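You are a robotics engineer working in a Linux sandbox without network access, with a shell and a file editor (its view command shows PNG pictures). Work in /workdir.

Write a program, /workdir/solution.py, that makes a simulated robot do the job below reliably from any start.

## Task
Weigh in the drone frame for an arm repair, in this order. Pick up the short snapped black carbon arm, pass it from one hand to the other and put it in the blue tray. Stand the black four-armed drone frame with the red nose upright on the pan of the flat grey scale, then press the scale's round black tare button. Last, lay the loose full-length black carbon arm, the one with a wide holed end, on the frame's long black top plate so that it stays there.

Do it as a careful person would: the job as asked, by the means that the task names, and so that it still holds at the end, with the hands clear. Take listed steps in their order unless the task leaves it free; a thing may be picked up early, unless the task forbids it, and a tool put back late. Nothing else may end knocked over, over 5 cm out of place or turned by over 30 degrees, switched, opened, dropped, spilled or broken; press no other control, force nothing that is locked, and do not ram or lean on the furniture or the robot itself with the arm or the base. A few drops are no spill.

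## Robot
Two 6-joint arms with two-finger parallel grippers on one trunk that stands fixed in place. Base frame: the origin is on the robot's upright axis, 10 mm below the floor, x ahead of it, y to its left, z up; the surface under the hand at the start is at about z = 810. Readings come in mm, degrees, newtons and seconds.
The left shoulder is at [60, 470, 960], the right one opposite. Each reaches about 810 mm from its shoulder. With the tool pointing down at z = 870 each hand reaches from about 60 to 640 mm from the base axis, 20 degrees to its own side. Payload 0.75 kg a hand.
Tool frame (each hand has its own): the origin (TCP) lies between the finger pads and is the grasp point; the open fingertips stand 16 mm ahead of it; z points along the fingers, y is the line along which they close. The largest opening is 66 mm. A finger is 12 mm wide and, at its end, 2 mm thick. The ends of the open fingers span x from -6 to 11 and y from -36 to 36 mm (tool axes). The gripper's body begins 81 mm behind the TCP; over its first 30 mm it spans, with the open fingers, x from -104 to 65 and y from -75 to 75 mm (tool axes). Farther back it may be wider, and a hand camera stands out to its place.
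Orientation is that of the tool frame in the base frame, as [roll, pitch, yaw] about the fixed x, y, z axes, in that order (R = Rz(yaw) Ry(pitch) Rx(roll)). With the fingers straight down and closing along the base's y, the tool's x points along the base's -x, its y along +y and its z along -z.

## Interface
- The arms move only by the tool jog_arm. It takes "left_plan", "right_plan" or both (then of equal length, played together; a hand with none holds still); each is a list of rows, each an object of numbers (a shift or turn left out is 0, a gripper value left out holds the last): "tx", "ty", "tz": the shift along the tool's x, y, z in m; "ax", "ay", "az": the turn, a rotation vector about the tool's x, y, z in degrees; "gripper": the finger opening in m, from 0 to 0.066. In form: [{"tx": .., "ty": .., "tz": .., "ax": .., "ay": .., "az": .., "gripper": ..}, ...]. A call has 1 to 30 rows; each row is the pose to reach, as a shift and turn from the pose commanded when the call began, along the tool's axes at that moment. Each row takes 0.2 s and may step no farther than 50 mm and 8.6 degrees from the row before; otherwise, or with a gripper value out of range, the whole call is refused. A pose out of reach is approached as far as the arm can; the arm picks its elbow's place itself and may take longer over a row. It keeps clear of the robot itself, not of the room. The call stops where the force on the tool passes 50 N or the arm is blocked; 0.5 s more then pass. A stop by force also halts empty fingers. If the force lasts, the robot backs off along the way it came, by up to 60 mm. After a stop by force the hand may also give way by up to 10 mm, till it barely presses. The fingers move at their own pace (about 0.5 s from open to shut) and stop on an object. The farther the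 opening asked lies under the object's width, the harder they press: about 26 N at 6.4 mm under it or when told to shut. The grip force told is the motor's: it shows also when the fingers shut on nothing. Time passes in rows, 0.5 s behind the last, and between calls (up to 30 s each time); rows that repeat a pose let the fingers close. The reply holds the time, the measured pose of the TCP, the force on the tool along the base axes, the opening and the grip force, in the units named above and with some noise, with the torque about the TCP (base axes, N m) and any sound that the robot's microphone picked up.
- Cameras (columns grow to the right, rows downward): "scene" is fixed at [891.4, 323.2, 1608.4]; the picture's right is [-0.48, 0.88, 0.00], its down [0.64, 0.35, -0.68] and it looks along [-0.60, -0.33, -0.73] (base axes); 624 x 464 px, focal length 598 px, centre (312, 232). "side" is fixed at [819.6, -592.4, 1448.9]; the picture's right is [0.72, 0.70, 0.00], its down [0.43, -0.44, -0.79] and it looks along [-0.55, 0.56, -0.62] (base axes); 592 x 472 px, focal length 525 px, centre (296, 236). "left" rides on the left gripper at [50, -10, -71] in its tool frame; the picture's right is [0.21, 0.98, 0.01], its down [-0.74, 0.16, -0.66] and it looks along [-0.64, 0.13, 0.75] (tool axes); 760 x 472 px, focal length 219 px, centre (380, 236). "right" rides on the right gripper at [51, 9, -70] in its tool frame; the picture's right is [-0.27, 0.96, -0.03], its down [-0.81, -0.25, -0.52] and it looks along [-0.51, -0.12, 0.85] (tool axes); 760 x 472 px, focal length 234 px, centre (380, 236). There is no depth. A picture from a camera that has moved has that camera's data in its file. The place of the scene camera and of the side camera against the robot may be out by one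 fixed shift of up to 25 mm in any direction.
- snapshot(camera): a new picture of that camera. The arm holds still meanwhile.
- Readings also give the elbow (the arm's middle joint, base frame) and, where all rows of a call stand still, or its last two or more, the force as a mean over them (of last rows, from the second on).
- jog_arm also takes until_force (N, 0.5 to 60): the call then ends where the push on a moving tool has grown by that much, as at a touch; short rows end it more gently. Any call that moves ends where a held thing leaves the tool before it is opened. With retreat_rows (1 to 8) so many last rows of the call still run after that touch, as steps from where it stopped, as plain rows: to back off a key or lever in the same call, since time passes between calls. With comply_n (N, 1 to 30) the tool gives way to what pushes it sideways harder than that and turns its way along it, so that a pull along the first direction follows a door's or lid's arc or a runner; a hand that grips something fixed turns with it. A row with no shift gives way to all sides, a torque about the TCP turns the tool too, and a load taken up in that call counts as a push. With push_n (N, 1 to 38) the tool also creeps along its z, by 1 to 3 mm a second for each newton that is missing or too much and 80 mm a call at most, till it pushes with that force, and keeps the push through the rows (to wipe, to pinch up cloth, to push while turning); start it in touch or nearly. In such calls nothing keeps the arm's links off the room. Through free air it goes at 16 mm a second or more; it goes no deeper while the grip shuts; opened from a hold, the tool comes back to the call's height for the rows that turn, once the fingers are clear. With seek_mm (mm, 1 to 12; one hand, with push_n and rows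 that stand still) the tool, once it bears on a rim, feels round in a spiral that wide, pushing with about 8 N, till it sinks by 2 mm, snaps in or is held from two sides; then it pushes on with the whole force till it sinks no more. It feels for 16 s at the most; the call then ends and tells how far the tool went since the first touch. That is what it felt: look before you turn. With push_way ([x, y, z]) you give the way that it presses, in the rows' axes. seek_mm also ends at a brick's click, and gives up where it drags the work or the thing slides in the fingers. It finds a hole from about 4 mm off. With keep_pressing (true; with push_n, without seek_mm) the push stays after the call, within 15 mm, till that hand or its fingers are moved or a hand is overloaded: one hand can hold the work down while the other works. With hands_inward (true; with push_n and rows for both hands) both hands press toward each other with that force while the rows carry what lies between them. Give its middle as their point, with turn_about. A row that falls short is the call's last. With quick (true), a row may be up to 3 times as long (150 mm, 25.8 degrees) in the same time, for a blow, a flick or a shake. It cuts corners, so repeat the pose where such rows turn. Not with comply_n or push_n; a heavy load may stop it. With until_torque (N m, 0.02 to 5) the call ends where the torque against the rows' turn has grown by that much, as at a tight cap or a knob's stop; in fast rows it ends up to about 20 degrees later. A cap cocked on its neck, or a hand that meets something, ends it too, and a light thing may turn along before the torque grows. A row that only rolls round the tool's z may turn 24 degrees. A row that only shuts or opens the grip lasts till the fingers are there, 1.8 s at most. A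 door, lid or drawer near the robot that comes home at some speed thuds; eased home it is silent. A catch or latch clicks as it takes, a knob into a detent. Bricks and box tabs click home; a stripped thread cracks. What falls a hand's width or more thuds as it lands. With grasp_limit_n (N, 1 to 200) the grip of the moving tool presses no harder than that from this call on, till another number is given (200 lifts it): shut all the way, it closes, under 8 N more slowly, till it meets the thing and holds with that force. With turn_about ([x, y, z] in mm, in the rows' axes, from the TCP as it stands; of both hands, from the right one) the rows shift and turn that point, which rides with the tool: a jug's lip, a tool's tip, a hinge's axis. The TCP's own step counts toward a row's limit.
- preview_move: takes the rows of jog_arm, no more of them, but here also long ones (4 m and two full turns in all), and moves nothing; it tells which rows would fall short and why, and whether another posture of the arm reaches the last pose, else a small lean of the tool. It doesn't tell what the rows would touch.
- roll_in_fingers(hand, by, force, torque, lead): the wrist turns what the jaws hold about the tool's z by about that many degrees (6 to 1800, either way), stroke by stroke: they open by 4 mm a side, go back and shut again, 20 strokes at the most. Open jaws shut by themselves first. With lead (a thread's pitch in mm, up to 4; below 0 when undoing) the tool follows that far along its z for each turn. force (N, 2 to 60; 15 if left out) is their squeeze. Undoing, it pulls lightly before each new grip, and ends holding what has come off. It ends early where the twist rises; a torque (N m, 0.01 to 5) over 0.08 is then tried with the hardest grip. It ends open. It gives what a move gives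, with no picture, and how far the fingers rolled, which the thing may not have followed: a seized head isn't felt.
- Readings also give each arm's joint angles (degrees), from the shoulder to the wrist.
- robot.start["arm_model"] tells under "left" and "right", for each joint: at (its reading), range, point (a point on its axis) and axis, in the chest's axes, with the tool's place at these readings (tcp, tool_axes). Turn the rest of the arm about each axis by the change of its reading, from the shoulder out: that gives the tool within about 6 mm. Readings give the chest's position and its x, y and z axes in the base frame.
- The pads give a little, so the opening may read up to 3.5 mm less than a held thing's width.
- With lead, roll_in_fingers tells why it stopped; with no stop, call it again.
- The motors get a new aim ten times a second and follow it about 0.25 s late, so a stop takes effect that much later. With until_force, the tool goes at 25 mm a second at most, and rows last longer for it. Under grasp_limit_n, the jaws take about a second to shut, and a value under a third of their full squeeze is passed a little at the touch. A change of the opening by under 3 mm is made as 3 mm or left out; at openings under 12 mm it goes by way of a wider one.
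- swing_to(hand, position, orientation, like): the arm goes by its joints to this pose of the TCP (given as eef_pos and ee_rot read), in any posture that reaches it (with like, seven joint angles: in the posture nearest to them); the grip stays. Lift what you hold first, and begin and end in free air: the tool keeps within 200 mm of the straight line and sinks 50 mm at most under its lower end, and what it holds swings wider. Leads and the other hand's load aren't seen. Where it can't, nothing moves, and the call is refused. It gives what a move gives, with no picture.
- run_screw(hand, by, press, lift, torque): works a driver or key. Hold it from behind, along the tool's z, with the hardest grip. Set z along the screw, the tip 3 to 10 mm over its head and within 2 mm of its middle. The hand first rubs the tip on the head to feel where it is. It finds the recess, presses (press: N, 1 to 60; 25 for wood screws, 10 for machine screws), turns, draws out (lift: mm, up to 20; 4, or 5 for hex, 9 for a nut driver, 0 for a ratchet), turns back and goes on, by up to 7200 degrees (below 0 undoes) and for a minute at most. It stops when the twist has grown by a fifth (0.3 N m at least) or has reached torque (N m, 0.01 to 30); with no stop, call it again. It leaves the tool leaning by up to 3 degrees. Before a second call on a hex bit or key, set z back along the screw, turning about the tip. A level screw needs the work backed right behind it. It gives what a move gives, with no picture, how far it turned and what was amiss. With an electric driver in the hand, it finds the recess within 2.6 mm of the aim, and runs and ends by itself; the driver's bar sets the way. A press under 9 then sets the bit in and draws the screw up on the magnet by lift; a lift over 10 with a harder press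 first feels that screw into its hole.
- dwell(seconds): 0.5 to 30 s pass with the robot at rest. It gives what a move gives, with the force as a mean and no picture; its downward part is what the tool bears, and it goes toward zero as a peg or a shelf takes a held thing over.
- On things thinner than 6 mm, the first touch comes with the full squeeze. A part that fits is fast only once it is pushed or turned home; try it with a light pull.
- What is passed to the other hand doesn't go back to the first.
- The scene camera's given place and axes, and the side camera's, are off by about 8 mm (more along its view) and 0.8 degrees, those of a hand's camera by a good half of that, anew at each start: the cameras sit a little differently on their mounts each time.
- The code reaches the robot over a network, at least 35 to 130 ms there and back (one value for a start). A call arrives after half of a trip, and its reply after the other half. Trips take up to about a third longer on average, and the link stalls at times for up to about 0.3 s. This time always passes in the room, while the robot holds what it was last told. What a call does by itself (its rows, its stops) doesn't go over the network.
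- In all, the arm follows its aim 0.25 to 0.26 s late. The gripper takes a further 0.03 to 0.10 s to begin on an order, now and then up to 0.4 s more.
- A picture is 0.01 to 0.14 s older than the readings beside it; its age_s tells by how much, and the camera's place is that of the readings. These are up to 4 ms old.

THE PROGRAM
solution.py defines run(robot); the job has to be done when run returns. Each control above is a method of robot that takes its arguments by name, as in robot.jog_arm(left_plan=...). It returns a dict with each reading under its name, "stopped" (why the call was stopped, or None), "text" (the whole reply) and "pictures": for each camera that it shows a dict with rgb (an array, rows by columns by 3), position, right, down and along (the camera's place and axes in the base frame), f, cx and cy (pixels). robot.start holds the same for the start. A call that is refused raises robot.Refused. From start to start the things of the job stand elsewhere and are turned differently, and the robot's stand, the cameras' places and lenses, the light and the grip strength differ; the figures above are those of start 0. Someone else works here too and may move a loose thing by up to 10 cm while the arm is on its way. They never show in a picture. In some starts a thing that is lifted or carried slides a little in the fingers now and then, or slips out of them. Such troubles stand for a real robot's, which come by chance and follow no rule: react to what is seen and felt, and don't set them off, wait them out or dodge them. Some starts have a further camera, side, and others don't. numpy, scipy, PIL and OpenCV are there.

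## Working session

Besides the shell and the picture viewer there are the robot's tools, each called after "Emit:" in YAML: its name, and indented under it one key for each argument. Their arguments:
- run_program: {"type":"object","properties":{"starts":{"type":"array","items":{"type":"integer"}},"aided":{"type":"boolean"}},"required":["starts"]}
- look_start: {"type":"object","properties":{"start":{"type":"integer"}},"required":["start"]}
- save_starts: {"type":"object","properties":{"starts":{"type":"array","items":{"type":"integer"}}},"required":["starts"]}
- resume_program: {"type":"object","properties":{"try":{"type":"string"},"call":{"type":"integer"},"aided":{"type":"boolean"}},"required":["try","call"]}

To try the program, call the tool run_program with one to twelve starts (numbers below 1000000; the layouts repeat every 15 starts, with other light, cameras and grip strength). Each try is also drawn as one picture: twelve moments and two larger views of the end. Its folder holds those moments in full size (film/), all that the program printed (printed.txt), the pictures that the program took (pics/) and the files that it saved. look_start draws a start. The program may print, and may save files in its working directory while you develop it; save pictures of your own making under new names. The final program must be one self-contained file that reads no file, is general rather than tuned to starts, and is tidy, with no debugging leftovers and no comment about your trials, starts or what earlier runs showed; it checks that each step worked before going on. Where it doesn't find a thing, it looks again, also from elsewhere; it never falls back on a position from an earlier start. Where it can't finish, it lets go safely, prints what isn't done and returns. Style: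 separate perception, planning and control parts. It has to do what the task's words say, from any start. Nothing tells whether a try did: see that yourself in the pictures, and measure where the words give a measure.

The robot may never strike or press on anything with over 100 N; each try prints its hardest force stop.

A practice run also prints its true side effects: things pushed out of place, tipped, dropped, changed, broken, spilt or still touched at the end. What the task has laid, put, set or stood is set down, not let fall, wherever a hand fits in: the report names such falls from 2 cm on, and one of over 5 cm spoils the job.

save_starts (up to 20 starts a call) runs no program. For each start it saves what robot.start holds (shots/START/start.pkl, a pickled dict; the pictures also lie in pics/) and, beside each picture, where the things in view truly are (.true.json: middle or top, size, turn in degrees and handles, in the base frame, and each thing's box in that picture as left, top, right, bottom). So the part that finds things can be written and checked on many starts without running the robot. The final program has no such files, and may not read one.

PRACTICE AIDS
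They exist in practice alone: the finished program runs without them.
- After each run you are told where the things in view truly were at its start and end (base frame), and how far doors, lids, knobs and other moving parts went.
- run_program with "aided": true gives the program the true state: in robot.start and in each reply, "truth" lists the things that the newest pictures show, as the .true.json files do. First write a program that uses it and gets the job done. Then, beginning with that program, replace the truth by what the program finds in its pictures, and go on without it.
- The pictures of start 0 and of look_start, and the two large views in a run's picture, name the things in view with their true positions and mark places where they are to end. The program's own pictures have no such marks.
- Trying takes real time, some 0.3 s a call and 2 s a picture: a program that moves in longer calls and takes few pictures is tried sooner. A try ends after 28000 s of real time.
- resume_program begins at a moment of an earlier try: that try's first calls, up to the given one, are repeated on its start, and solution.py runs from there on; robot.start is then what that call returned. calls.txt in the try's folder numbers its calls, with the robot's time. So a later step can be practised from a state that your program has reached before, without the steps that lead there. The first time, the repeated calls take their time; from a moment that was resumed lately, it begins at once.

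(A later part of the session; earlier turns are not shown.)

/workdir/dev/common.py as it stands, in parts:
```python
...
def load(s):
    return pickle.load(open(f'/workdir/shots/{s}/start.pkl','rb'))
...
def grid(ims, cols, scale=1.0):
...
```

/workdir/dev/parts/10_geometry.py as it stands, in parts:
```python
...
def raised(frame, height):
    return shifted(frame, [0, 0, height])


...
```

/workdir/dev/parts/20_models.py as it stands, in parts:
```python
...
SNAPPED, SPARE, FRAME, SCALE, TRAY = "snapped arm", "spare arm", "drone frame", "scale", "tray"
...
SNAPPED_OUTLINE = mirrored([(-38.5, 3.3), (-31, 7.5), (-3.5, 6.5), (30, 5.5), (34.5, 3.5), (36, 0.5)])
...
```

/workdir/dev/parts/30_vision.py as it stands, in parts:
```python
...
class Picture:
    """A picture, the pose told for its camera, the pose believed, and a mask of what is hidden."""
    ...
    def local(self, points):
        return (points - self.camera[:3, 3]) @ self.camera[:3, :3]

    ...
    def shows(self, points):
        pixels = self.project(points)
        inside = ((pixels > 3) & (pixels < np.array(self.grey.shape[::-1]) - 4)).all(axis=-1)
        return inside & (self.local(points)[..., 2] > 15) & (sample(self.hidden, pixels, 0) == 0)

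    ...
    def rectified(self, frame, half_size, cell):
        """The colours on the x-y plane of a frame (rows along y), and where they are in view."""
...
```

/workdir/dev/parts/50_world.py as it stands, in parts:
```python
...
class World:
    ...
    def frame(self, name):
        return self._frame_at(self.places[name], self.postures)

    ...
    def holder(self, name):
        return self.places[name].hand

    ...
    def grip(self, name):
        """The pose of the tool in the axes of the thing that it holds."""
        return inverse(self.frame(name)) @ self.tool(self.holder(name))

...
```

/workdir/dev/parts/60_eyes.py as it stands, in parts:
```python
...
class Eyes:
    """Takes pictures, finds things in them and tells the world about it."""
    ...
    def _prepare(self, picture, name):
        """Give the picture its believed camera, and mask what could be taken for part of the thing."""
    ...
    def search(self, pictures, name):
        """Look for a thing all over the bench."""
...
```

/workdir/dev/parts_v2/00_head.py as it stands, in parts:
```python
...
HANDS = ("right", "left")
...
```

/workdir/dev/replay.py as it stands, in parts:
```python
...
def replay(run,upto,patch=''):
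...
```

Emit:
run_program:
  starts: [101,102,103,104,105,106,108,110,114,115]

```text
start 101: the program ran to its end; ended at 189 s after 118 calls; force stops 0; side effects: none; picture: runs/012_start101/film.png
truly, at the start (base frame, mm): snapped carbon arm middle [448.0, -289.0, 804.0], turned -61.0 degrees; parts tray top [396.0, 327.0, 804.0], turned 9.0 degrees; drone frame middle [610.0, -10.0, 819.0], turned -86.0 degrees; bench scale pan top [382.0, 20.0, 819.0], turned -82.0 degrees; bench scale tare button middle [287.0, -48.0, 820.0], slid to -0.0 (shut 0.0, open 2.0); spare carbon arm middle [300.0, -146.0, 804.0], turned 138.0 degrees; carbon top plate middle [598.0, -11.0, 833.0], turned -86.0 degrees; bench scale middle [364.0, 18.0, 810.0], turned -82.0 degrees; parts tray middle [396.0, 327.0, 813.0], turned 9.0 degrees; drone battery socket middle [542.0, -19.0, 830.0], turned -86.0 degrees; rear right drone arm middle [578.0, -69.0, 808.0], turned -124.0 degrees; rear left drone arm middle [571.0, 44.0, 808.0], turned 132.0 degrees; battery checker middle [531.0, -315.0, 814.0], turned -89.0 degrees; crosswise carbon strip end middle [524.0, 316.0, 802.0], turned to -0.1 degrees (shut -100.0, open 100.0); middle plate with press nuts middle [619.0, -10.0, 812.0], turned -86.0 degrees; carbon nose plate middle [665.0, -7.0, 839.0], turned -86.0 degrees
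truly, at the end (base frame, mm): snapped carbon arm middle [391.0, 328.0, 808.0], turned -172.0 degrees; parts tray top [395.0, 328.0, 804.0], turned 9.0 degrees; drone frame middle [379.0, 20.0, 837.0], turned -81.0 degrees; bench scale pan top [382.0, 20.0, 819.0], turned -82.0 degrees; bench scale tare button middle [287.0, -48.0, 820.0], slid to -0.0 (shut 0.0, open 2.0); spare carbon arm middle [367.0, 14.0, 854.0], turned 99.0 degrees; carbon top plate middle [367.0, 18.0, 851.0], turned -81.0 degrees; parts tray middle [395.0, 328.0, 813.0], turned 9.0 degrees; battery checker middle [531.0, -315.0, 814.0], turned -89.0 degrees; crosswise carbon strip end middle [524.0, 317.0, 802.0], turned to -0.1 degrees (shut -100.0, open 100.0); crosswise carbon strip middle [560.0, 382.0, 802.0], turned -119.0 degrees; rear left drone arm middle [335.0, 71.0, 826.0], turned 137.0 degrees; front left drone arm middle [423.0, 84.0, 826.0], turned 61.0 degrees; main plug of the large battery middle [596.0, -426.0, 805.0], turned 68.0 degrees; rear right drone arm middle [352.0, -42.0, 826.0], turned -119.0 degrees; large battery black lead middle [606.0, -466.0, 815.0]
truly, parts that move: bench scale tare button slides from 0 (shut) to 2 (open) mm: -0 at the start, -0 to 2 on the way, -0 at the end; crosswise carbon strip end turns from -100 (shut) to 100 (open) degrees: -0.1 at the start, -0.1 to -0.1 on the way, -0.1 at the end; woven carbon strip end turns from -100 (shut) to 100 (open) degrees: -0 at the start, -0 to -0 on the way, -0 at the end; lengthwise carbon strip end turns from -100 (shut) to 100 (open) degrees: -0 at the start, -0 to -0 on the way, -0 at the end; flight camera turns from 5 (shut) to 50 (open) degrees: 35 at the start, 35 to 35 on the way, 35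 at the end
The job is done.

start 102: the program ran to its end; ended at 178 s after 109 calls; force stops 0; side effects: none; picture: runs/012_start102/film.png
truly, at the start (base frame, mm): snapped carbon arm middle [358.0, -243.0, 812.0], turned -87.0 degrees; parts tray top [409.0, 412.0, 812.0], turned 31.0 degrees; drone frame middle [600.0, 55.0, 827.0], turned -88.0 degrees; bench scale pan top [374.0, 79.0, 828.0], turned -85.0 degrees; bench scale tare button middle [275.0, 16.0, 829.0], slid to -0.0 (shut 0.0, open 2.0); spare carbon arm middle [438.0, -80.0, 812.0], turned 119.0 degrees; carbon top plate middle [588.0, 55.0, 841.0], turned -88.0 degrees; bench scale middle [356.0, 78.0, 819.0], turned -85.0 degrees; rear left drone arm middle [563.0, 111.0, 816.0], turned 130.0 degrees; drone battery socket middle [532.0, 49.0, 838.0], turned -88.0 degrees; parts tray middle [409.0, 412.0, 821.0], turned 31.0 degrees; crosswise carbon strip end middle [565.0, 382.0, 810.0], turned to 0.0 degrees (shut -100.0, open 100.0); rear right drone arm middle [567.0, -3.0, 816.0], turned -126.0 degrees; middle plate with press nuts middle [609.0, 56.0, 821.0], turned -88.0 degrees; front left drone arm middle [651.0, 114.0, 816.0], turned 54.0 degrees; battery checker middle [580.0, -242.0, 823.0], turned -114.0 degrees
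truly, at the end (base frame, mm): snapped carbon arm middle [410.0, 414.0, 816.0], turned 31.0 degrees; parts tray top [408.0, 412.0, 812.0], turned 31.0 degrees; drone frame middle [372.0, 85.0, 845.0], turned -86.0 degrees; bench scale pan top [374.0, 79.0, 828.0], turned -86.0 degrees; bench scale tare button middle [275.0, 17.0, 829.0], slid to -0.0 (shut 0.0, open 2.0); spare carbon arm middle [360.0, 80.0, 863.0], turned 95.0 degrees; carbon top plate middle [360.0, 84.0, 859.0], turned -86.0 degrees; parts tray middle [408.0, 412.0, 821.0], turned 31.0 degrees; rear left drone arm middle [332.0, 139.0, 834.0], turned 132.0 degrees; front left drone arm middle [420.0, 145.0, 834.0], turned 56.0 degrees; drone battery socket middle [304.0, 75.0, 856.0], turned -86.0 degrees; crosswise carbon strip end middle [565.0, 382.0, 810.0], turned to 0.0 degrees (shut -100.0, open 100.0); plate screw middle [312.0, 66.0, 858.0], turned -86.0 degrees; carbon nose plate middle [426.0, 89.0, 866.0], turned -86.0 degrees; middle plate with press nuts middle [381.0, 85.0, 839.0], turned -85.0 degrees; crosswise carbon strip middle [560.0, 457.0, 810.0], turned -86.0 degrees
truly, parts that move: bench scale tare button slides from 0 (shut) to 2 (open) mm: -0 at the start, -0 to 0.7 on the way, -0 at the end; crosswise carbon strip end turns from -100 (shut) to 100 (open) degrees: 0 at the start, 0 to 0 on the way, 0 at the end; woven carbon strip end turns from -100 (shut) to 100 (open) degrees: -0 at the start, -0 to -0 on the way, -0 at the end; lengthwise carbon strip end turns from -100 (shut) to 100 (open) degrees: -0 at the start, -0 to -0 on the way, -0 at the end; flight camera turns from 5 (shut) to 50 (open) degrees: 35 at the start, 35 to 35 on the way, 35 at the end
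The job is done.

start 103: the program ran to its end; ended at 196 s after 120 calls; force stops 0; side effects: none; picture: runs/012_start103/film.png
truly, at the start (base frame, mm): snapped carbon arm middle [341.0, 28.0, 800.0], turned 102.0 degrees; parts tray top [295.0, 445.0, 800.0], turned -87.0 degrees; drone frame middle [633.0, 232.0, 814.0], turned -81.0 degrees; bench scale pan top [411.0, 236.0, 815.0], turned -85.0 degrees; bench scale tare button middle [312.0, 173.0, 816.0], slid to -0.0 (shut 0.0, open 2.0); spare carbon arm middle [458.0, 93.0, 800.0], turned 170.0 degrees; carbon top plate middle [621.0, 229.0, 829.0], turned -81.0 degrees; bench scale middle [393.0, 235.0, 806.0], turned -85.0 degrees; parts tray middle [295.0, 445.0, 808.0], turned -87.0 degrees; battery checker middle [599.0, 5.0, 810.0], turned -124.0 degrees; drone battery socket middle [566.0, 216.0, 826.0], turned -81.0 degrees; crosswise carbon strip end middle [498.0, 556.0, 798.0], turned to 0.0 degrees (shut -100.0, open 100.0); rear right drone arm middle [607.0, 169.0, 803.0], turned -119.0 degrees; rear left drone arm middle [589.0, 282.0, 803.0], turned 137.0 degrees; crosswise carbon strip middle [547.0, 612.0, 798.0], turned -131.0 degrees
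truly, at the end (base frame, mm): snapped carbon arm middle [291.0, 449.0, 804.0], turned -88.0 degrees; parts tray top [295.0, 446.0, 800.0], turned -87.0 degrees; drone frame middle [411.0, 233.0, 832.0], turned -85.0 degrees; bench scale pan top [411.0, 236.0, 815.0], turned -85.0 degrees; bench scale tare button middle [312.0, 172.0, 816.0], slid to -0.0 (shut 0.0, open 2.0); spare carbon arm middle [393.0, 231.0, 850.0], turned 95.0 degrees; carbon top plate middle [398.0, 232.0, 847.0], turned -85.0 degrees; rear left drone arm middle [370.0, 287.0, 821.0], turned 133.0 degrees; parts tray middle [295.0, 446.0, 808.0], turned -87.0 degrees; drone battery socket middle [343.0, 224.0, 844.0], turned -85.0 degrees; plate screw middle [351.0, 214.0, 845.0], turned -85.0 degrees; plate screw middle [447.0, 249.0, 845.0], turned -85.0 degrees; plate screw middle [461.0, 251.0, 850.0], turned -85.0 degrees; middle plate with press nuts middle [420.0, 234.0, 826.0], turned -85.0 degrees; front left drone arm middle [459.0, 294.0, 821.0], turned 57.0 degrees; bench scale middle [393.0, 235.0, 806.0], turned -85.0 degrees
truly, parts that move: bench scale tare button slides from 0 (shut) to 2 (open) mm: -0 at the start, -0 to 2 on the way, -0 at the end; crosswise carbon strip end turns from -100 (shut) to 100 (open) degrees: 0 at the start, 0 to 0 on the way, 0 at the end; woven carbon strip end turns from -100 (shut) to 100 (open) degrees: -0 at the start, -0 to -0 on the way, -0 at the end; lengthwise carbon strip end turns from -100 (shut) to 100 (open) degrees: -0 at the start, -0 to -0 on the way, -0 at the end; flight camera turns from 5 (shut) to 50 (open) degrees: 35 at the start, 35 to 35 on the way, 35 at the end
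Trouble: the snapped arm cannot be made out between the hands.
The job is done.

start 104: the program ran to its end; ended at 191 s after 119 calls; force stops 0; side effects: none; picture: runs/012_start104/film.png
truly, at the start (base frame, mm): snapped carbon arm middle [417.0, -336.0, 800.0], turned -54.0 degrees; parts tray top [337.0, 367.0, 800.0], turned -91.0 degrees; drone frame middle [630.0, 31.0, 814.0], turned -88.0 degrees; bench scale pan top [407.0, 60.0, 815.0], turned -106.0 degrees; bench scale tare button middle [292.0, 36.0, 816.0], slid to -0.0 (shut 0.0, open 2.0); spare carbon arm middle [388.0, -148.0, 800.0], turned -12.0 degrees; carbon top plate middle [617.0, 30.0, 829.0], turned -88.0 degrees; bench scale middle [390.0, 65.0, 806.0], turned -106.0 degrees; parts tray middle [337.0, 367.0, 808.0], turned -91.0 degrees; battery checker middle [498.0, -220.0, 810.0], turned -80.0 degrees; drone battery socket middle [561.0, 25.0, 826.0], turned -88.0 degrees; rear left drone arm middle [592.0, 87.0, 803.0], turned 130.0 degrees; rear right drone arm middle [596.0, -27.0, 803.0], turned -126.0 degrees; crosswise carbon strip end middle [572.0, 353.0, 798.0], turned to 0.0 degrees (shut -100.0, open 100.0)
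truly, at the end (base frame, mm): snapped carbon arm middle [336.0, 370.0, 804.0], turned 86.0 degrees; parts tray top [337.0, 367.0, 800.0], turned -91.0 degrees; drone frame middle [404.0, 65.0, 832.0], turned -61.0 degrees; bench scale pan top [407.0, 60.0, 815.0], turned -106.0 degrees; bench scale tare button middle [292.0, 36.0, 816.0], slid to -0.0 (shut 0.0, open 2.0); spare carbon arm middle [391.0, 57.0, 850.0], turned 89.0 degrees; carbon top plate middle [393.0, 59.0, 847.0], turned -61.0 degrees; parts tray middle [337.0, 367.0, 808.0], turned -91.0 degrees; front left drone arm middle [423.0, 141.0, 821.0], turned 81.0 degrees; battery checker middle [498.0, -220.0, 810.0], turned -80.0 degrees; rear left drone arm middle [345.0, 98.0, 821.0], turned 157.0 degrees; plate screw middle [443.0, 102.0, 851.0], turned -61.0 degrees; plate screw middle [430.0, 95.0, 845.0], turned -61.0 degrees; crosswise carbon strip end middle [572.0, 353.0, 798.0], turned to 0.0 degrees (shut -100.0, open 100.0); carbon nose plate middle [452.0, 91.0, 853.0], turned -61.0 degrees; flight camera middle [462.0, 97.0, 838.0], turned to 35.0 degrees (shut 5.0, open 50.0)
truly, parts that move: bench scale tare button slides from 0 (shut) to 2 (open) mm: -0 at the start, -0 to 2 on the way, -0 at the end; crosswise carbon strip end turns from -100 (shut) to 100 (open) degrees: 0 at the start, 0 to 0 on the way, 0 at the end; woven carbon strip end turns from -100 (shut) to 100 (open) degrees: -0 at the start, -0 to -0 on the way, -0 at the end; lengthwise carbon strip end turns from -100 (shut) to 100 (open) degrees: -0 at the start, -0 to -0 on the way, -0 at the end; flight camera turns from 5 (shut) to 50 (open) degrees: 35 at the start, 35 to 35 on the way, 35 at the end
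The job is done.

start 105: the program ran to its end; ended at 199 s after 122 calls; force stops 0; side effects: none; picture: runs/012_start105/film.png
truly, at the start (base frame, mm): snapped carbon arm middle [350.0, -341.0, 812.0], turned -14.0 degrees; parts tray top [435.0, 277.0, 812.0], turned 164.0 degrees; drone frame middle [657.0, -129.0, 827.0], turned -94.0 degrees; bench scale pan top [440.0, -76.0, 828.0], turned -103.0 degrees; bench scale tare button middle [326.0, -107.0, 829.0], slid to -0.0 (shut 0.0, open 2.0); spare carbon arm middle [417.0, -196.0, 812.0], turned -4.0 degrees; carbon top plate middle [645.0, -128.0, 841.0], turned -94.0 degrees; bench scale middle [422.0, -72.0, 819.0], turned -103.0 degrees; battery checker middle [487.0, -383.0, 823.0], turned -150.0 degrees; parts tray middle [435.0, 277.0, 821.0], turned 164.0 degrees; drone battery socket middle [588.0, -128.0, 839.0], turned -94.0 degrees; rear left drone arm middle [625.0, -70.0, 816.0], turned 124.0 degrees; rear right drone arm middle [618.0, -183.0, 816.0], turned -132.0 degrees; crosswise carbon strip end middle [653.0, 194.0, 810.0], turned to 0.0 degrees (shut -100.0, open 100.0); middle plate with press nuts middle [666.0, -129.0, 821.0], turned -94.0 degrees; main plug of the large battery middle [591.0, -540.0, 814.0], turned 61.0 degrees
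truly, at the end (base frame, mm): snapped carbon arm middle [443.0, 274.0, 816.0], turned 15.0 degrees; parts tray top [436.0, 276.0, 812.0], turned 163.0 degrees; drone frame middle [436.0, -77.0, 845.0], turned -102.0 degrees; bench scale pan top [440.0, -76.0, 828.0], turned -103.0 degrees; bench scale tare button middle [326.0, -107.0, 829.0], slid to -0.0 (shut 0.0, open 2.0); spare carbon arm middle [423.0, -78.0, 863.0], turned 78.0 degrees; carbon top plate middle [424.0, -74.0, 859.0], turned -102.0 degrees; parts tray middle [436.0, 276.0, 821.0], turned 163.0 degrees; battery checker middle [487.0, -383.0, 823.0], turned -150.0 degrees; rear right drone arm middle [389.0, -125.0, 834.0], turned -140.0 degrees; front right drone arm middle [476.0, -144.0, 834.0], turned -64.0 degrees; drone battery socket middle [368.0, -66.0, 857.0], turned -102.0 degrees; middle plate with press nuts middle [445.0, -79.0, 839.0], turned -102.0 degrees; carbon nose plate middle [489.0, -89.0, 866.0], turned -102.0 degrees; bench scale middle [422.0, -72.0, 819.0], turned -103.0 degrees; red camera guards middle [494.0, -90.0, 847.0], turned -102.0 degrees
truly, parts that move: bench scale tare button slides from 0 (shut) to 2 (open) mm: -0 at the start, -0 to 2 on the way, -0 at the end; crosswise carbon strip end turns from -100 (shut) to 100 (open) degrees: 0 at the start, 0 to 0 on the way, 0 at the end; woven carbon strip end turns from -100 (shut) to 100 (open) degrees: -0 at the start, -0 to -0 on the way, -0 at the end; lengthwise carbon strip end turns from -100 (shut) to 100 (open) degrees: -0 at the start, -0 to -0 on the way, -0 at the end; flight camera turns from 5 (shut) to 50 (open) degrees: 35 at the start, 35 to 35 on the way, 35 at the end
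The job is done.

start 106: the program ran to its end; ended at 177 s after 109 calls; force stops 0; side effects: none; picture: runs/012_start106/film.png
truly, at the start (base frame, mm): snapped carbon arm middle [464.0, -353.0, 792.0], turned 90.0 degrees; parts tray top [350.0, 311.0, 792.0], turned 87.0 degrees; drone frame middle [639.0, -67.0, 807.0], turned -83.0 degrees; bench scale pan top [413.0, -49.0, 808.0], turned -87.0 degrees; bench scale tare button middle [312.0, -109.0, 809.0], slid to -0.0 (shut 0.0, open 2.0); spare carbon arm middle [351.0, -289.0, 792.0], turned -79.0 degrees; carbon top plate middle [626.0, -68.0, 821.0], turned -83.0 degrees; bench scale middle [395.0, -50.0, 799.0], turned -87.0 degrees; drone battery socket middle [571.0, -79.0, 819.0], turned -83.0 degrees; battery checker middle [608.0, -380.0, 803.0], turned -91.0 degrees; rear right drone arm middle [610.0, -128.0, 796.0], turned -121.0 degrees; parts tray middle [350.0, 311.0, 801.0], turned 87.0 degrees; rear left drone arm middle [596.0, -14.0, 796.0], turned 135.0 degrees; middle plate with press nuts middle [647.0, -66.0, 801.0], turned -83.0 degrees; front right drone arm middle [698.0, -117.0, 796.0], turned -45.0 degrees; carbon nose plate middle [693.0, -60.0, 828.0], turned -83.0 degrees
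truly, at the end (base frame, mm): snapped carbon arm middle [349.0, 311.0, 796.0], turned 87.0 degrees; parts tray top [350.0, 310.0, 792.0], turned 87.0 degrees; drone frame middle [411.0, -49.0, 825.0], turned -86.0 degrees; bench scale pan top [413.0, -49.0, 808.0], turned -87.0 degrees; bench scale tare button middle [312.0, -109.0, 809.0], slid to -0.0 (shut 0.0, open 2.0); spare carbon arm middle [399.0, -45.0, 843.0], turned -87.0 degrees; carbon top plate middle [399.0, -50.0, 839.0], turned -86.0 degrees; parts tray middle [350.0, 310.0, 801.0], turned 87.0 degrees; rear right drone arm middle [379.0, -108.0, 814.0], turned -124.0 degrees; crosswise carbon strip middle [548.0, 333.0, 790.0], turned -69.0 degrees; drone battery socket middle [343.0, -58.0, 837.0], turned -86.0 degrees; front right drone arm middle [468.0, -103.0, 814.0], turned -48.0 degrees; crosswise carbon strip end middle [575.0, 263.0, 790.0], turned to 0.0 degrees (shut -100.0, open 100.0); battery checker middle [608.0, -380.0, 803.0], turned -91.0 degrees; bench scale middle [395.0, -50.0, 799.0], turned -87.0 degrees; middle plate with press nuts middle [420.0, -49.0, 819.0], turned -86.0 degrees
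truly, parts that move: bench scale tare button slides from 0 (shut) to 2 (open) mm: -0 at the start, -0 to 2 on the way, -0 at the end; crosswise carbon strip end turns from -100 (shut) to 100 (open) degrees: 0 at the start, 0 to 0 on the way, 0 at the end; woven carbon strip end turns from -100 (shut) to 100 (open) degrees: -0 at the start, -0 to -0 on the way, -0 at the end; lengthwise carbon strip end turns from -100 (shut) to 100 (open) degrees: -0 at the start, -0 to -0 on the way, -0 at the end; flight camera turns from 5 (shut) to 50 (open) degrees: 35 at the start, 35 to 35 on the way, 35 at the end
The job is done.

start 108: the program ran to its end; ended at 196 s after 113 calls; force stops 0; side effects: none; picture: runs/012_start108/film.png
truly, at the start (base frame, mm): snapped carbon arm middle [383.0, -183.0, 797.0], turned 146.0 degrees; parts tray top [449.0, 319.0, 797.0], turned 167.0 degrees; drone frame middle [646.0, 87.0, 812.0], turned -84.0 degrees; bench scale pan top [418.0, 90.0, 813.0], turned -89.0 degrees; bench scale tare button middle [315.0, 33.0, 814.0], slid to -0.0 (shut 0.0, open 2.0); spare carbon arm middle [340.0, -74.0, 797.0], turned -150.0 degrees; carbon top plate middle [633.0, 86.0, 826.0], turned -84.0 degrees; parts tray middle [449.0, 319.0, 806.0], turned 167.0 degrees; bench scale middle [400.0, 89.0, 804.0], turned -89.0 degrees; drone battery socket middle [578.0, 76.0, 824.0], turned -84.0 degrees; rear left drone arm middle [604.0, 140.0, 801.0], turned 134.0 degrees; crosswise carbon strip end middle [535.0, 425.0, 795.0], turned to 0.0 degrees (shut -100.0, open 100.0); middle plate with press nuts middle [654.0, 88.0, 806.0], turned -84.0 degrees; rear right drone arm middle [616.0, 27.0, 801.0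], turned -122.0 degrees; crosswise carbon strip middle [581.0, 483.0, 795.0], turned -128.0 degrees; front left drone arm middle [692.0, 150.0, 801.0], turned 58.0 degrees
truly, at the end (base frame, mm): snapped carbon arm middle [449.0, 319.0, 801.0], turned 18.0 degrees; parts tray top [449.0, 319.0, 797.0], turned 167.0 degrees; drone frame middle [418.0, 89.0, 830.0], turned -90.0 degrees; bench scale pan top [418.0, 90.0, 813.0], turned -89.0 degrees; bench scale tare button middle [315.0, 33.0, 814.0], slid to -0.0 (shut 0.0, open 2.0); spare carbon arm middle [406.0, 91.0, 848.0], turned -105.0 degrees; carbon top plate middle [405.0, 88.0, 844.0], turned -90.0 degrees; parts tray middle [449.0, 319.0, 806.0], turned 167.0 degrees; rear left drone arm middle [381.0, 145.0, 819.0], turned 128.0 degrees; crosswise carbon strip end middle [535.0, 425.0, 795.0], turned to 0.0 degrees (shut -100.0, open 100.0); drone battery socket middle [349.0, 84.0, 842.0], turned -90.0 degrees; front left drone arm middle [470.0, 146.0, 819.0], turned 52.0 degrees; plate screw middle [357.0, 74.0, 843.0], turned -90.0 degrees; plate screw middle [455.0, 102.0, 843.0], turned -90.0 degrees; plate screw middle [469.0, 102.0, 848.0], turned -90.0 degrees; bench scale middle [400.0, 89.0, 804.0], turned -89.0 degrees
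truly, parts that move: bench scale tare button slides from 0 (shut) to 2 (open) mm: -0 at the start, -0 to 2 on the way, -0 at the end; crosswise carbon strip end turns from -100 (shut) to 100 (open) degrees: 0 at the start, 0 to 0 on the way, 0 at the end; woven carbon strip end turns from -100 (shut) to 100 (open) degrees: -0 at the start, -0 to -0 on the way, -0 at the end; flight camera turns from 5 (shut) to 50 (open) degrees: 35 at the start, 35 to 35 on the way, 35 at the end
The job is done.

start 110: the program ran to its end; ended at 189 s after 117 calls; force stops 0; side effects: none; picture: runs/012_start110/film.png
truly, at the start (base frame, mm): snapped carbon arm middle [508.0, -183.0, 803.0], turned 125.0 degrees; parts tray top [391.0, 303.0, 803.0], turned 0.0 degrees; drone frame middle [646.0, 134.0, 818.0], turned -80.0 degrees; bench scale pan top [423.0, 134.0, 819.0], turned -83.0 degrees; bench scale tare button middle [326.0, 68.0, 820.0], slid to -0.0 (shut 0.0, open 2.0); spare carbon arm middle [303.0, -38.0, 803.0], turned 116.0 degrees; carbon top plate middle [634.0, 132.0, 832.0], turned -80.0 degrees; parts tray middle [391.0, 303.0, 812.0], turned 0.0 degrees; bench scale middle [405.0, 132.0, 810.0], turned -83.0 degrees; drone battery socket middle [579.0, 118.0, 830.0], turned -80.0 degrees; rear left drone arm middle [601.0, 184.0, 807.0], turned 138.0 degrees; crosswise carbon strip end middle [532.0, 442.0, 801.0], turned to 0.0 degrees (shut -100.0, open 100.0); middle plate with press nuts middle [655.0, 136.0, 812.0], turned -80.0 degrees; rear right drone arm middle [621.0, 72.0, 807.0], turned -118.0 degrees; front left drone arm middle [689.0, 199.0, 807.0], turned 62.0 degrees; carbon nose plate middle [700.0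, 144.0, 839.0], turned -80.0 degrees
truly, at the end (base frame, mm): snapped carbon arm middle [391.0, 305.0, 807.0], turned -2.0 degrees; parts tray top [391.0, 304.0, 803.0], turned 0.0 degrees; drone frame middle [422.0, 136.0, 836.0], turned -83.0 degrees; bench scale pan top [423.0, 134.0, 819.0], turned -83.0 degrees; bench scale tare button middle [326.0, 67.0, 820.0], slid to -0.0 (shut 0.0, open 2.0); spare carbon arm middle [407.0, 128.0, 854.0], turned 97.0 degrees; carbon top plate middle [409.0, 134.0, 851.0], turned -83.0 degrees; parts tray middle [391.0, 304.0, 812.0], turned 0.0 degrees; rear left drone arm middle [379.0, 188.0, 825.0], turned 135.0 degrees; drone battery socket middle [354.0, 124.0, 848.0], turned -83.0 degrees; front left drone arm middle [467.0, 199.0, 825.0], turned 59.0 degrees; plate screw middle [363.0, 115.0, 849.0], turned -83.0 degrees; plate screw middle [457.0, 154.0, 849.0], turned -83.0 degrees; plate screw middle [471.0, 155.0, 854.0], turned -83.0 degrees; middle plate with press nuts middle [430.0, 137.0, 830.0], turned -83.0 degrees; carbon nose plate middle [476.0, 143.0, 857.0], turned -83.0 degrees
truly, parts that move: bench scale tare button slides from 0 (shut) to 2 (open) mm: -0 at the start, -0 to 0.7 on the way, -0 at the end; crosswise carbon strip end turns from -100 (shut) to 100 (open) degrees: 0 at the start, 0 to 0 on the way, 0 at the end; woven carbon strip end turns from -100 (shut) to 100 (open) degrees: -0 at the start, -0 to -0 on the way, -0 at the end; throttle stick turns from -25 (shut) to 25 (open) degrees: -25 at the start, -25 to -25 on the way, -25 at the end; pitch stick turns from -25 (shut) to 25 (open) degrees: -0 at the start, -0 to -0 on the way, -0 at the end; lengthwise carbon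 strip end turns from -100 (shut) to 100 (open) degrees: -0 at the start, -0 to -0 on the way, -0 at the end; flight camera turns from 5 (shut) to 50 (open) degrees: 35 at the start, 35 to 35 on the way, 35 at the end
The job is done.

start 114: the program ran to its end; ended at 182 s after 115 calls; force stops 0; side effects: none; picture: runs/012_start114/film.png
truly, at the start (base frame, mm): snapped carbon arm middle [402.0, -283.0, 805.0], turned 30.0 degrees; parts tray top [332.0, 363.0, 806.0], turned -142.0 degrees; drone frame middle [590.0, 24.0, 820.0], turned -85.0 degrees; bench scale pan top [366.0, 42.0, 821.0], turned -97.0 degrees; bench scale tare button middle [256.0, 1.0, 822.0], slid to -0.0 (shut 0.0, open 2.0); spare carbon arm middle [274.0, -223.0, 805.0], turned -79.0 degrees; carbon top plate middle [578.0, 23.0, 834.0], turned -85.0 degrees; bench scale middle [348.0, 45.0, 812.0], turned -97.0 degrees; drone battery socket middle [522.0, 14.0, 832.0], turned -85.0 degrees; parts tray middle [332.0, 363.0, 814.0], turned -142.0 degrees; rear left drone arm middle [550.0, 78.0, 809.0], turned 133.0 degrees; rear right drone arm middle [559.0, -35.0, 809.0], turned -123.0 degrees; battery checker middle [545.0, -303.0, 816.0], turned -50.0 degrees; crosswise carbon strip end middle [459.0, 384.0, 803.0], turned to -0.0 degrees (shut -100.0, open 100.0); middle plate with press nuts middle [599.0, 25.0, 814.0], turned -85.0 degrees; carbon nose plate middle [645.0, 29.0, 841.0], turned -85.0 degrees
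truly, at the end (base frame, mm): snapped carbon arm middle [328.0, 362.0, 810.0], turned -142.0 degrees; parts tray top [332.0, 363.0, 806.0], turned -142.0 degrees; drone frame middle [364.0, 46.0, 838.0], turned -97.0 degrees; bench scale pan top [366.0, 42.0, 821.0], turned -97.0 degrees; bench scale tare button middle [256.0, 1.0, 822.0], slid to -0.0 (shut 0.0, open 2.0); spare carbon arm middle [349.0, 51.0, 856.0], turned -97.0 degrees; carbon top plate middle [352.0, 47.0, 852.0], turned -97.0 degrees; parts tray middle [332.0, 363.0, 814.0], turned -142.0 degrees; crosswise carbon strip end middle [459.0, 384.0, 803.0], turned to -0.0 degrees (shut -100.0, open 100.0); woven carbon strip end middle [522.0, 399.0, 803.0], turned to -0.0 degrees (shut -100.0, open 100.0); crosswise carbon strip middle [516.0, 433.0, 803.0], turned -140.0 degrees; battery checker middle [545.0, -303.0, 816.0], turned -50.0 degrees; rear left drone arm middle [336.0, 107.0, 827.0], turned 121.0 degrees; main plug of the large battery middle [586.0, -392.0, 807.0], turned 69.0 degrees; front left drone arm middle [424.0, 95.0, 827.0], turned 45.0 degrees; large battery black lead middle [598.0, -431.0, 817.0]
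truly, parts that move: bench scale tare button slides from 0 (shut) to 2 (open) mm: -0 at the start, -0 to 1.2 on the way, -0 at the end; crosswise carbon strip end turns from -100 (shut) to 100 (open) degrees: -0 at the start, -0 to -0 on the way, -0 at the end; woven carbon strip end turns from -100 (shut) to 100 (open) degrees: -0 at the start, -0 to -0 on the way, -0 at the end; lengthwise carbon strip end turns from -100 (shut) to 100 (open) degrees: -0 at the start, -0 to -0 on the way, -0 at the end; flight camera turns from 5 (shut) to 50 (open) degrees: 35 at the start, 35 to 35 on the way, 35 at the end
The job is done.

start 115: the program ran to its end; ended at 175 s after 116 calls; force stops 0; side effects: none; picture: runs/012_start115/film.png
truly, at the start (base frame, mm): snapped carbon arm middle [334.0, -119.0, 807.0], turned -72.0 degrees; parts tray top [373.0, 441.0, 807.0], turned 139.0 degrees; drone frame middle [637.0, 96.0, 821.0], turned -81.0 degrees; bench scale pan top [414.0, 105.0, 822.0], turned -68.0 degrees; bench scale tare button middle [338.0, 15.0, 823.0], slid to -0.0 (shut 0.0, open 2.0); spare carbon arm middle [487.0, -180.0, 807.0], turned 29.0 degrees; carbon top plate middle [625.0, 94.0, 836.0], turned -81.0 degrees; bench scale middle [397.0, 98.0, 813.0], turned -68.0 degrees; drone battery socket middle [570.0, 82.0, 833.0], turned -81.0 degrees; parts tray middle [373.0, 441.0, 816.0], turned 139.0 degrees; rear left drone arm middle [593.0, 147.0, 810.0], turned 137.0 degrees; crosswise carbon strip end middle [494.0, 426.0, 805.0], turned to -0.0 degrees (shut -100.0, open 100.0); rear right drone arm middle [610.0, 35.0, 810.0], turned -119.0 degrees; middle plate with press nuts middle [646.0, 98.0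, 815.0], turned -81.0 degrees; battery checker middle [630.0, -189.0, 817.0], turned -119.0 degrees
truly, at the end (base frame, mm): snapped carbon arm middle [370.0, 443.0, 811.0], turned -41.0 degrees; parts tray top [371.0, 441.0, 807.0], turned 140.0 degrees; drone frame middle [414.0, 104.0, 839.0], turned -67.0 degrees; bench scale pan top [414.0, 105.0, 822.0], turned -68.0 degrees; bench scale tare button middle [338.0, 15.0, 823.0], slid to -0.0 (shut 0.0, open 2.0); spare carbon arm middle [401.0, 98.0, 857.0], turned 83.0 degrees; carbon top plate middle [403.0, 100.0, 854.0], turned -67.0 degrees; parts tray middle [371.0, 441.0, 816.0], turned 140.0 degrees; crosswise carbon strip end middle [493.0, 426.0, 805.0], turned to -0.0 degrees (shut -100.0, open 100.0); rear left drone arm middle [359.0, 143.0, 828.0], turned 151.0 degrees; front left drone arm middle [441.0, 177.0, 828.0], turned 75.0 degrees; carbon nose plate middle [464.0, 125.0, 860.0], turned -67.0 degrees; crosswise carbon strip middle [547.0, 478.0, 805.0], turned -136.0 degrees; middle plate with press nuts middle [422.0, 108.0, 833.0], turned -67.0 degrees; red camera guards middle [469.0, 128.0, 841.0], turned -67.0 degrees; flight camera middle [475.0, 130.0, 845.0], turned to 35.0 degrees (shut 5.0, open 50.0)
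truly, parts that move: bench scale tare button slides from 0 (shut) to 2 (open) mm: -0 at the start, -0 to 2 on the way, -0 at the end; crosswise carbon strip end turns from -100 (shut) to 100 (open) degrees: -0 at the start, -0 to -0 on the way, -0 at the end; woven carbon strip end turns from -100 (shut) to 100 (open) degrees: -0 at the start, -0 to -0 on the way, -0 at the end; lengthwise carbon strip end turns from -100 (shut) to 100 (open) degrees: -0 at the start, -0 to -0 on the way, -0 at the end; flight camera turns from 5 (shut) to 50 (open) degrees: 35 at the start, 35 to 35 on the way, 35 at the end
The job is done.
```

```bash
cd /workdir/dev; ./an 012
```

```text
== 012_start101: -0.3 -1.0 1.6 0.1 0.2 -0.5  L 28.0  clicks 1 carries 4 plans 4
 #46 PIC left: dr 0.96/0.5/21 tr! 0.77/0.7/82 tr! 0.76/0.7/52 sc 0.95/0.2/4 sn 0.92/1.0/12
 tray NOT SEEN (393.8,324.0,-0.4 y9 t0,-0) true
 spare arm NOT SEEN (367.7,10.5,88.7 y99 t1,-1) [-0.4 0.1 1.3 1.1 2.6 0.5] true

== 012_start102: -0.8 -3.7 -0.8 1.1 -0.2 0.4  L 28.5  clicks 1 carries 4 plans 4
 spare arm NOT SEEN (368.7,75.4,92.3 y94 t1,-1) [-0.1 0.3 0.6 1.3 0.2 -0.1] true

== 012_start103: 2.2 -1.3 -0.1 -0.2 1.2 -1.7  L 28.0  clicks 1 carries 5 plans 4
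 snapped arm NOT SEEN (452.1,-30.7,46.4 y90 t-2,-1) [ 3.3 -0.3 -1.7 -0.1 -6.1 -0.4] true
 snapped arm NOT SEEN (451.8,-29.5,46.1 y90 t-3,-1) [ 4. -0.3 -2.2 -0.3 -7. -0.7] true
TROUBLE the snapped arm cannot be made out between the hands
 #54 PIC left: tr 0.97/0.9/7 sc! 0.92/0.3/38 sn 0.91/1.0/5
 spare arm NOT SEEN (396.9,229.8,86.3 y94 t0,0) [-0.5 -0.4 0.5 -1.1 -1.4 0.9] true
#33 left sn* 0.93/0.7/33,2;
== 012_start104: -0.3 -0.6 -0.1 0.2 0.4 0.8  L None None None  clicks 1 carries 4 plans 4
 spare arm NOT SEEN (404.1,60.9,86.5 y87 t0,-0) [ 0.1 0.1 2. 1.5 2.2 -0.4] true

== 012_start105: -0.3 -1.7 5.6 -0.9 -0.5 -1.1  L 28.5  clicks 1 carries 5 plans 4
 spare arm NOT SEEN (431.2,-77.2,87.4 y78 t1,-0) [ 0.1 -0.2 1.9 0.4 2.3 0.4] true
#61 scene sc* 0.92/0.5/0;
== 012_start106: 1.5 -0.7 -0.1 0.7 2.0 -1.7  L 29.0  clicks 1 carries 4 plans 4
 #15 PIC right: dr! 0.78/0.4/81 sc 0.95/0.5/2 sn 0.89/0.6/4
 spare arm NOT SEEN (407.1,-49.9,85.4 y-87 t-0,0) [-0.9 0. 1.1 2.3 1.5 -0.4] true
#84 right sn* 0.98/1.0/46,26;
== 012_start108: -2.0 -3.0 -0.7 -0.5 1.2 -1.8  L 28.5  clicks 1 carries 4 plans 4
 spare arm NOT SEEN (416.8,93.0,87.5 y-105 t0,1) [ 0.9 -0.4 1. 0.1 2.1 -0.5] true
#113 side tr* 0.90/1.0/137,28;
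== 012_start110: 0.0 -1.1 -0.3 2.0 1.1 -1.1  L 28.5  clicks 1 carries 4 plans 4
 spare arm NOT SEEN (403.9,138.0,79.2 y97 t-1,1) [ 0.1 0.4 1.5 -0.1 2.8 -0.1] true

== 012_start114: 4.0 -4.1 -0.1 -0.4 2.6 -2.9  L 28.5  clicks 1 carries 4 plans 4
 drone frame NOT SEEN (587.6,17.1,-0.8 y5 t0,-0) true
 spare arm NOT SEEN (352.5,46.4,90.0 y-98 t-1,0) [-0.1 -0.5 1.8 0.6 3.2 0.6] true

== 012_start115: -4.3 -2.0 -0.7 -0.8 -1.4 1.2  L 29.0  clicks 1 carries 4 plans 4
 drone frame NOT SEEN (639.3,92.1,-0.1 y9 t0,0) true
 drone frame NOT SEEN (639.1,91.8,-0.2 y9 t0,0) true
 spare arm NOT SEEN (405.8,93.7,91.6 y82 t0,-0) [ 0.8 -0.4 2.3 -0.1 1.9 1.7] true
```

```bash
cd /workdir/dev; ./lg 012_start105 59 76 170 | grep -v "^ #[0-9]* t.* n1 "; ./lg 012_start103 16 34 150 | grep -E "PIC|SEEN|seen|TROUBLE"; grep -B3 LETTERING ../runs/012_start104/log.txt | grep PIC | cut -c1-30; python3 - <<'E'
import glob,cv2
from common import grid
import re
def last(run,pat):
    L=open(f'/workdir/runs/{run}/log.txt').read().split('\n'); out=[]
    for i,l in enumerate(L):
        if pat in l: out.append(next(int(re.search(r'#(\d+)',m).group(1)) for m in L[i::-1] if 'PIC' in m))
    return [glob.glob(f'/workdir/runs/{run}/ov_{n:03d}_*')[0] for n in out]
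fs=last('012_start103','snapped arm NOT')+last('012_start104','LETTERING')[:1]+last('012_start110','spare arm NOT')
cv2.imwrite('/workdir/view/a.png',grid([cv2.imread(f) for f in fs],2))
E
```

```text
 #59 t114 r n21 [417.9 -101.5 876.7] F [14. 11. -6.] gap 40.3 66.0 
 #60 t116 r n6 [402.2 -105.1 877.7] F [14. 11. -7.] gap 40.3 66.0 miss [3.6 -2.7 0.1] 1.4deg q [36. 25. 97. 40. 47. -85.] 
 #61 PIC scene: dr 0.94/0.9/4 tr 0.97/0.9/4 sc* 0.92/0.5/0 sp 0.99/0.4/0 sn 0.97/1.0/2
 #62 PIC side: dr 0.96/0.7/1 tr 0.99/1.0/1 sc 0.91/0.3/3 sp 0.98/1.0/0 sn 0.98/1.0/8
 #63 PIC right: dr 0.82/0.6/2 sc 0.90/0.6/4
 drone frame seen (416.1,-70.3,44.9 y91 t-1,-0) [-0.5 0.1 -0.1 -0.5 0.6 -0.7] true
 scale seen (429.8,-70.7,-0.0 y-12 t0,0) true
CARRY drone frame
 #64 t122 r n21 [390.1 -100.9 883.7] F [-8. -14. 1.] gap 40.3 66.0 
 #65 t125 r n14 [412.5 -69.7 892.1] F [-8. -20. -1.] gap 40.3 66.0 miss [-2.1 -3.2 -1.5] 0.6deg q [63. 35. 80. -47. 65. 94.] 
 #66 PIC scene: dr 0.97/0.8/8 tr 0.97/0.9/3 sc 0.89/0.5/1 sp 0.99/0.6/1 sn 0.96/1.0/1
 #67 PIC side: dr 0.94/1.0/7 tr 0.99/1.0/1 sc 0.91/0.5/1 sp 0.98/1.0/0 sn 0.98/1.0/3
 #68 PIC right: dr 0.98/0.5/8 sc 0.98/0.3/3 sp 0.97/0.7/2
 drone frame seen (445.4,-77.9,44.1 y-12 t-1,-0) [-0.5 0.1 -0.4 -0.5 1.3 -0.6] true
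 scale seen (430.5,-71.2,0.1 y-12 t0,0) true
 #69 t128 r n3 [412.7 -66.4 878.8] F [-5. -10. 1.] gap 40.3 66.0 miss [-1.8 0.1 0.1] 0.7deg q [63. 37. 80. -48. 63. 96.] 
 #70 t129 r n3 [413. -64.8 873.8] F [-2. -3. 3.] gap 40.3 66.0 miss [0.3 1.5 1.1] 0.3deg q [63. 38. 80. -48. 63. 97.] 
 #71 t130 r n5 {'until_force': 4.0} [413.1 -65.4 871.5] F [-0. -1. -2.] gap 40.3 66.0 TOUCHED
 #72 t131 r n5 {'until_force': 4.0} [413.1 -64.6 871.3] F [2. 5. -1.] gap 40.3 66.0 TOUCHED
 TOUCH miss 5.6
 #16 PIC right: sp 0.98/1.0/5 sn 0.86/0.6/5
 snapped arm seen (451.8,-30.7,46.4 y90 t-2,-1) [3.3 -0.3 -1.7 -0.1 -6.2 -0.5] true
 #19 PIC left: fi 0.73/0
 snapped arm NOT SEEN (452.1,-30.7,46.4 y90 t-2,-1) [3.3 -0.3 -1.7 -0.1 -6.1 -0.4] true
 #21 PIC right: sp 0.85/0.6/4 sn 0.87/0.6/2
 snapped arm seen (451.8,-29.5,46.1 y90 t-3,-1) [4.1 -0.3 -2.2 -0.3 -7. -0.7] true
 #22 PIC left: fi 0.74/0
 snapped arm NOT SEEN (451.8,-29.5,46.1 y90 t-3,-1) [4. -0.3 -2.2 -0.3 -7. -0.7] true
TROUBLE the snapped arm cannot be made out between the hands
 #27 PIC right: sp 0.98/1.0/3 sn 0.88/0.6/1
 snapped arm seen (451.3,-29.1,48.1 y90 t-1,-0) [4.5 -0.2 -2.5 -0.5 -7.5 -0.9] true
 #30 PIC left: sn 0.85/0.7/2
 snapped arm seen (452.3,-31.4,47.7 y90 t-0,-0) [4.4 -0.3 -2.4 -0.6 -7.4 -1. ] true
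 #32 PIC right: sp 0.99/0.6/3 sn 0.89/0.6/4
 snapped arm seen (452.3,-30.6,47.3 y90 t-1,0) [4.7 -0.2 -2.5 -0.2 -8.1 -0.8] true
 #33 PIC left: sp 0.99/0.5/9 sn* 0.93/0.7/33,2
 snapped arm seen (450.9,-34.5,40.4 y90 t7,-2) [-6.3 -0.6 2.7 -1.9 -0.3 -1.1] true
    #83 PIC left: dr 0.92/0.8/
    #84 PIC scene: dr 0.97/1.0
    #85 PIC side: dr 0.97/0.9/
```

View /workdir/view/a.png

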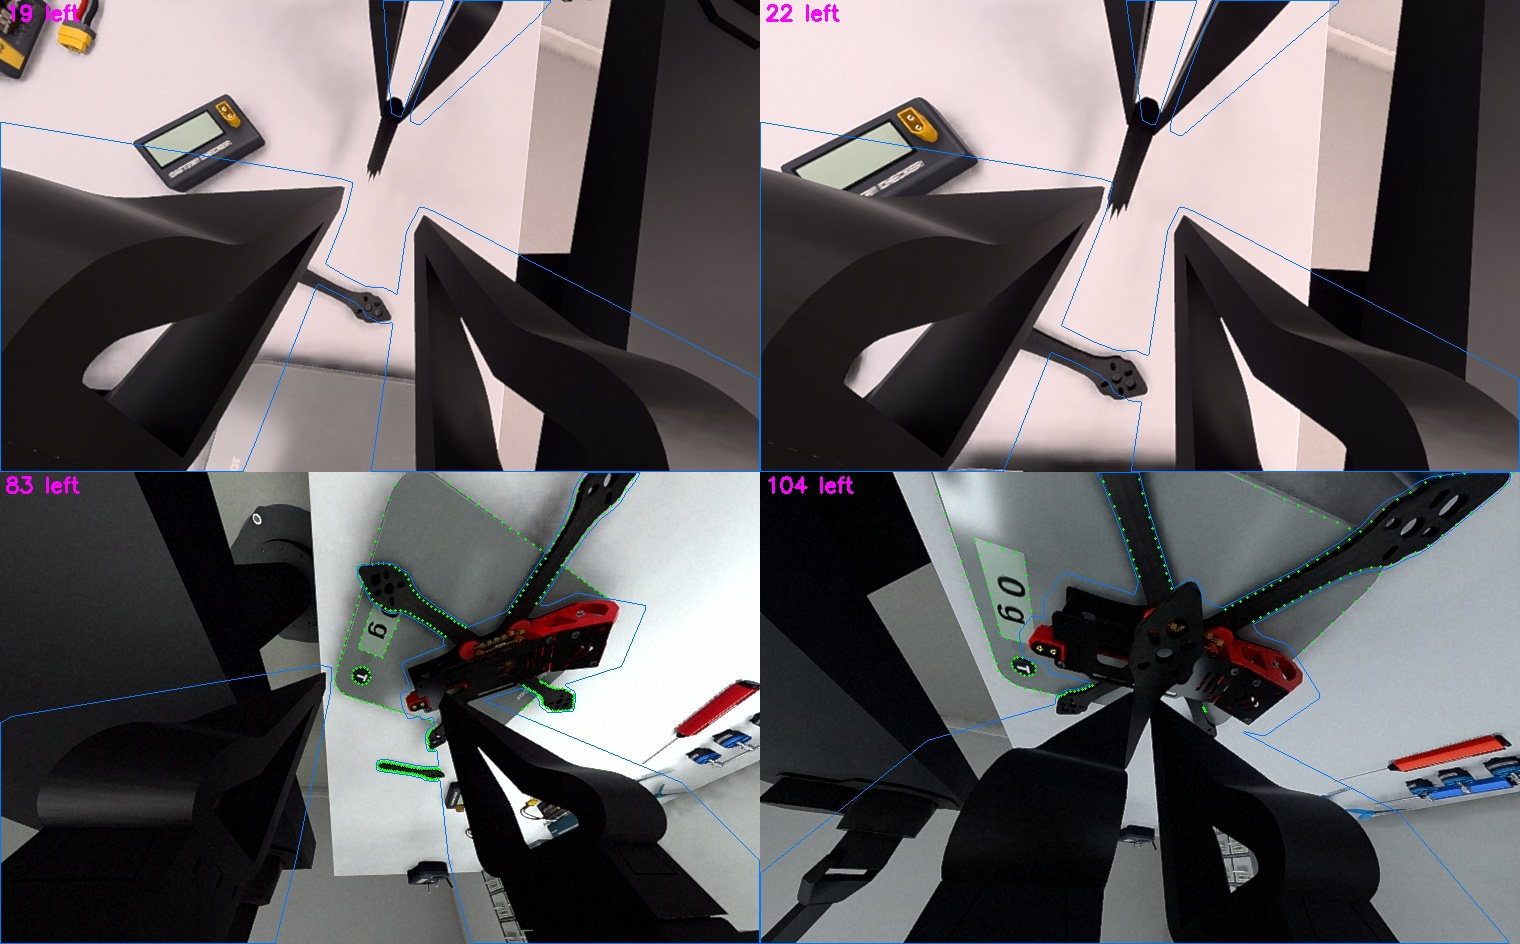

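```bash
cd /workdir/dev; cat > r2.py <<'E'
# collect every hand-camera picture of the snapped arm up to the hand-over's end, with the belief
import sys; from replay import *
out=[]
for run in sys.argv[2:]:
    L=open(f'/workdir/runs/{run}/log.txt').read(); import re
    n=int(re.findall(r'#(\d+) PIC',L[:L.index('STAND_FRAME')])[-1])
    patch='''
REC=[]
_f=Eyes._follow
def f(s,pic,name,wanted):
    if name==SNAPPED and pic.name in HANDS:
        s._prepare(pic,name); w=s.world
        REC.append(dict(cam=pic.name,holder=w.holder(name),colour=pic.colour.astype(np.float16),camera=pic.camera,hidden=pic.hidden,focal=pic.focal,centre=pic.centre,frame=w.frame(name),size=w.estimate[name].copy(),grip=w.holder(name) and w.grip(name)))
    return _f(s,pic,name,wanted)
Eyes._follow=f
'''
    ns=replay(run,n,patch); out+=[dict(r,run=run) for r in ns['REC'][2:]]
pickle.dump(out,open(sys.argv[1],'wb'))
E
cd ../runs; A=$(ls -d 010_* 012_start101 012_start102); B=$(ls -d 012_* | tail -8); cd ../dev; (python3 r2.py /tmp/sa.pkl $A & python3 r2.py /tmp/sb.pkl $B; wait) | tail -3
cat > r3.py <<'E'
import glob,pickle,sys
exec(''.join(open(f).read() for f in sorted(glob.glob('/workdir/dev/parts/[0-6]*.py'))))
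from common import grid
R=pickle.load(open('/tmp/sa.pkl','rb'))+pickle.load(open('/tmp/sb.pkl','rb'))
def P(r):
    p=Picture.__new__(Picture); p.name=r['cam']; p.colour=r['colour'].astype(np.float32); p.grey=p.colour.mean(2)
    for k in ('camera','hidden','focal','centre'): setattr(p,k,r[k])
    return p
if __name__=='__main__':
    ims=[]
    for r in R:
        p=P(r); d=p.local(r['frame'][:3,3])[2]
        if r['holder'] is None and d<150 and len(ims)<12 and p.shows(r['frame'][None,:3,3])[0] and r['cam']=='right':
            c,_,_=p.rectified(raised(r['frame'],5),(46,13),0.15); im=(255*(c/c.max())**.45).astype(np.uint8)
            for u in (SNAPPED_OUTLINE/0.15+np.array(im.shape[1::-1])/2).astype(int): cv2.circle(im,tuple(u),2,(0,255,0),-1)
            ims.append(im[...,::-1])
    cv2.imwrite('/workdir/view/a.png',grid(ims[:10],2))
E
python3 r3.py
```

```text
Trouble: the snapped arm cannot be made out between the hands.
Trouble: the left arm was hindered: a pose was out of reach.
```

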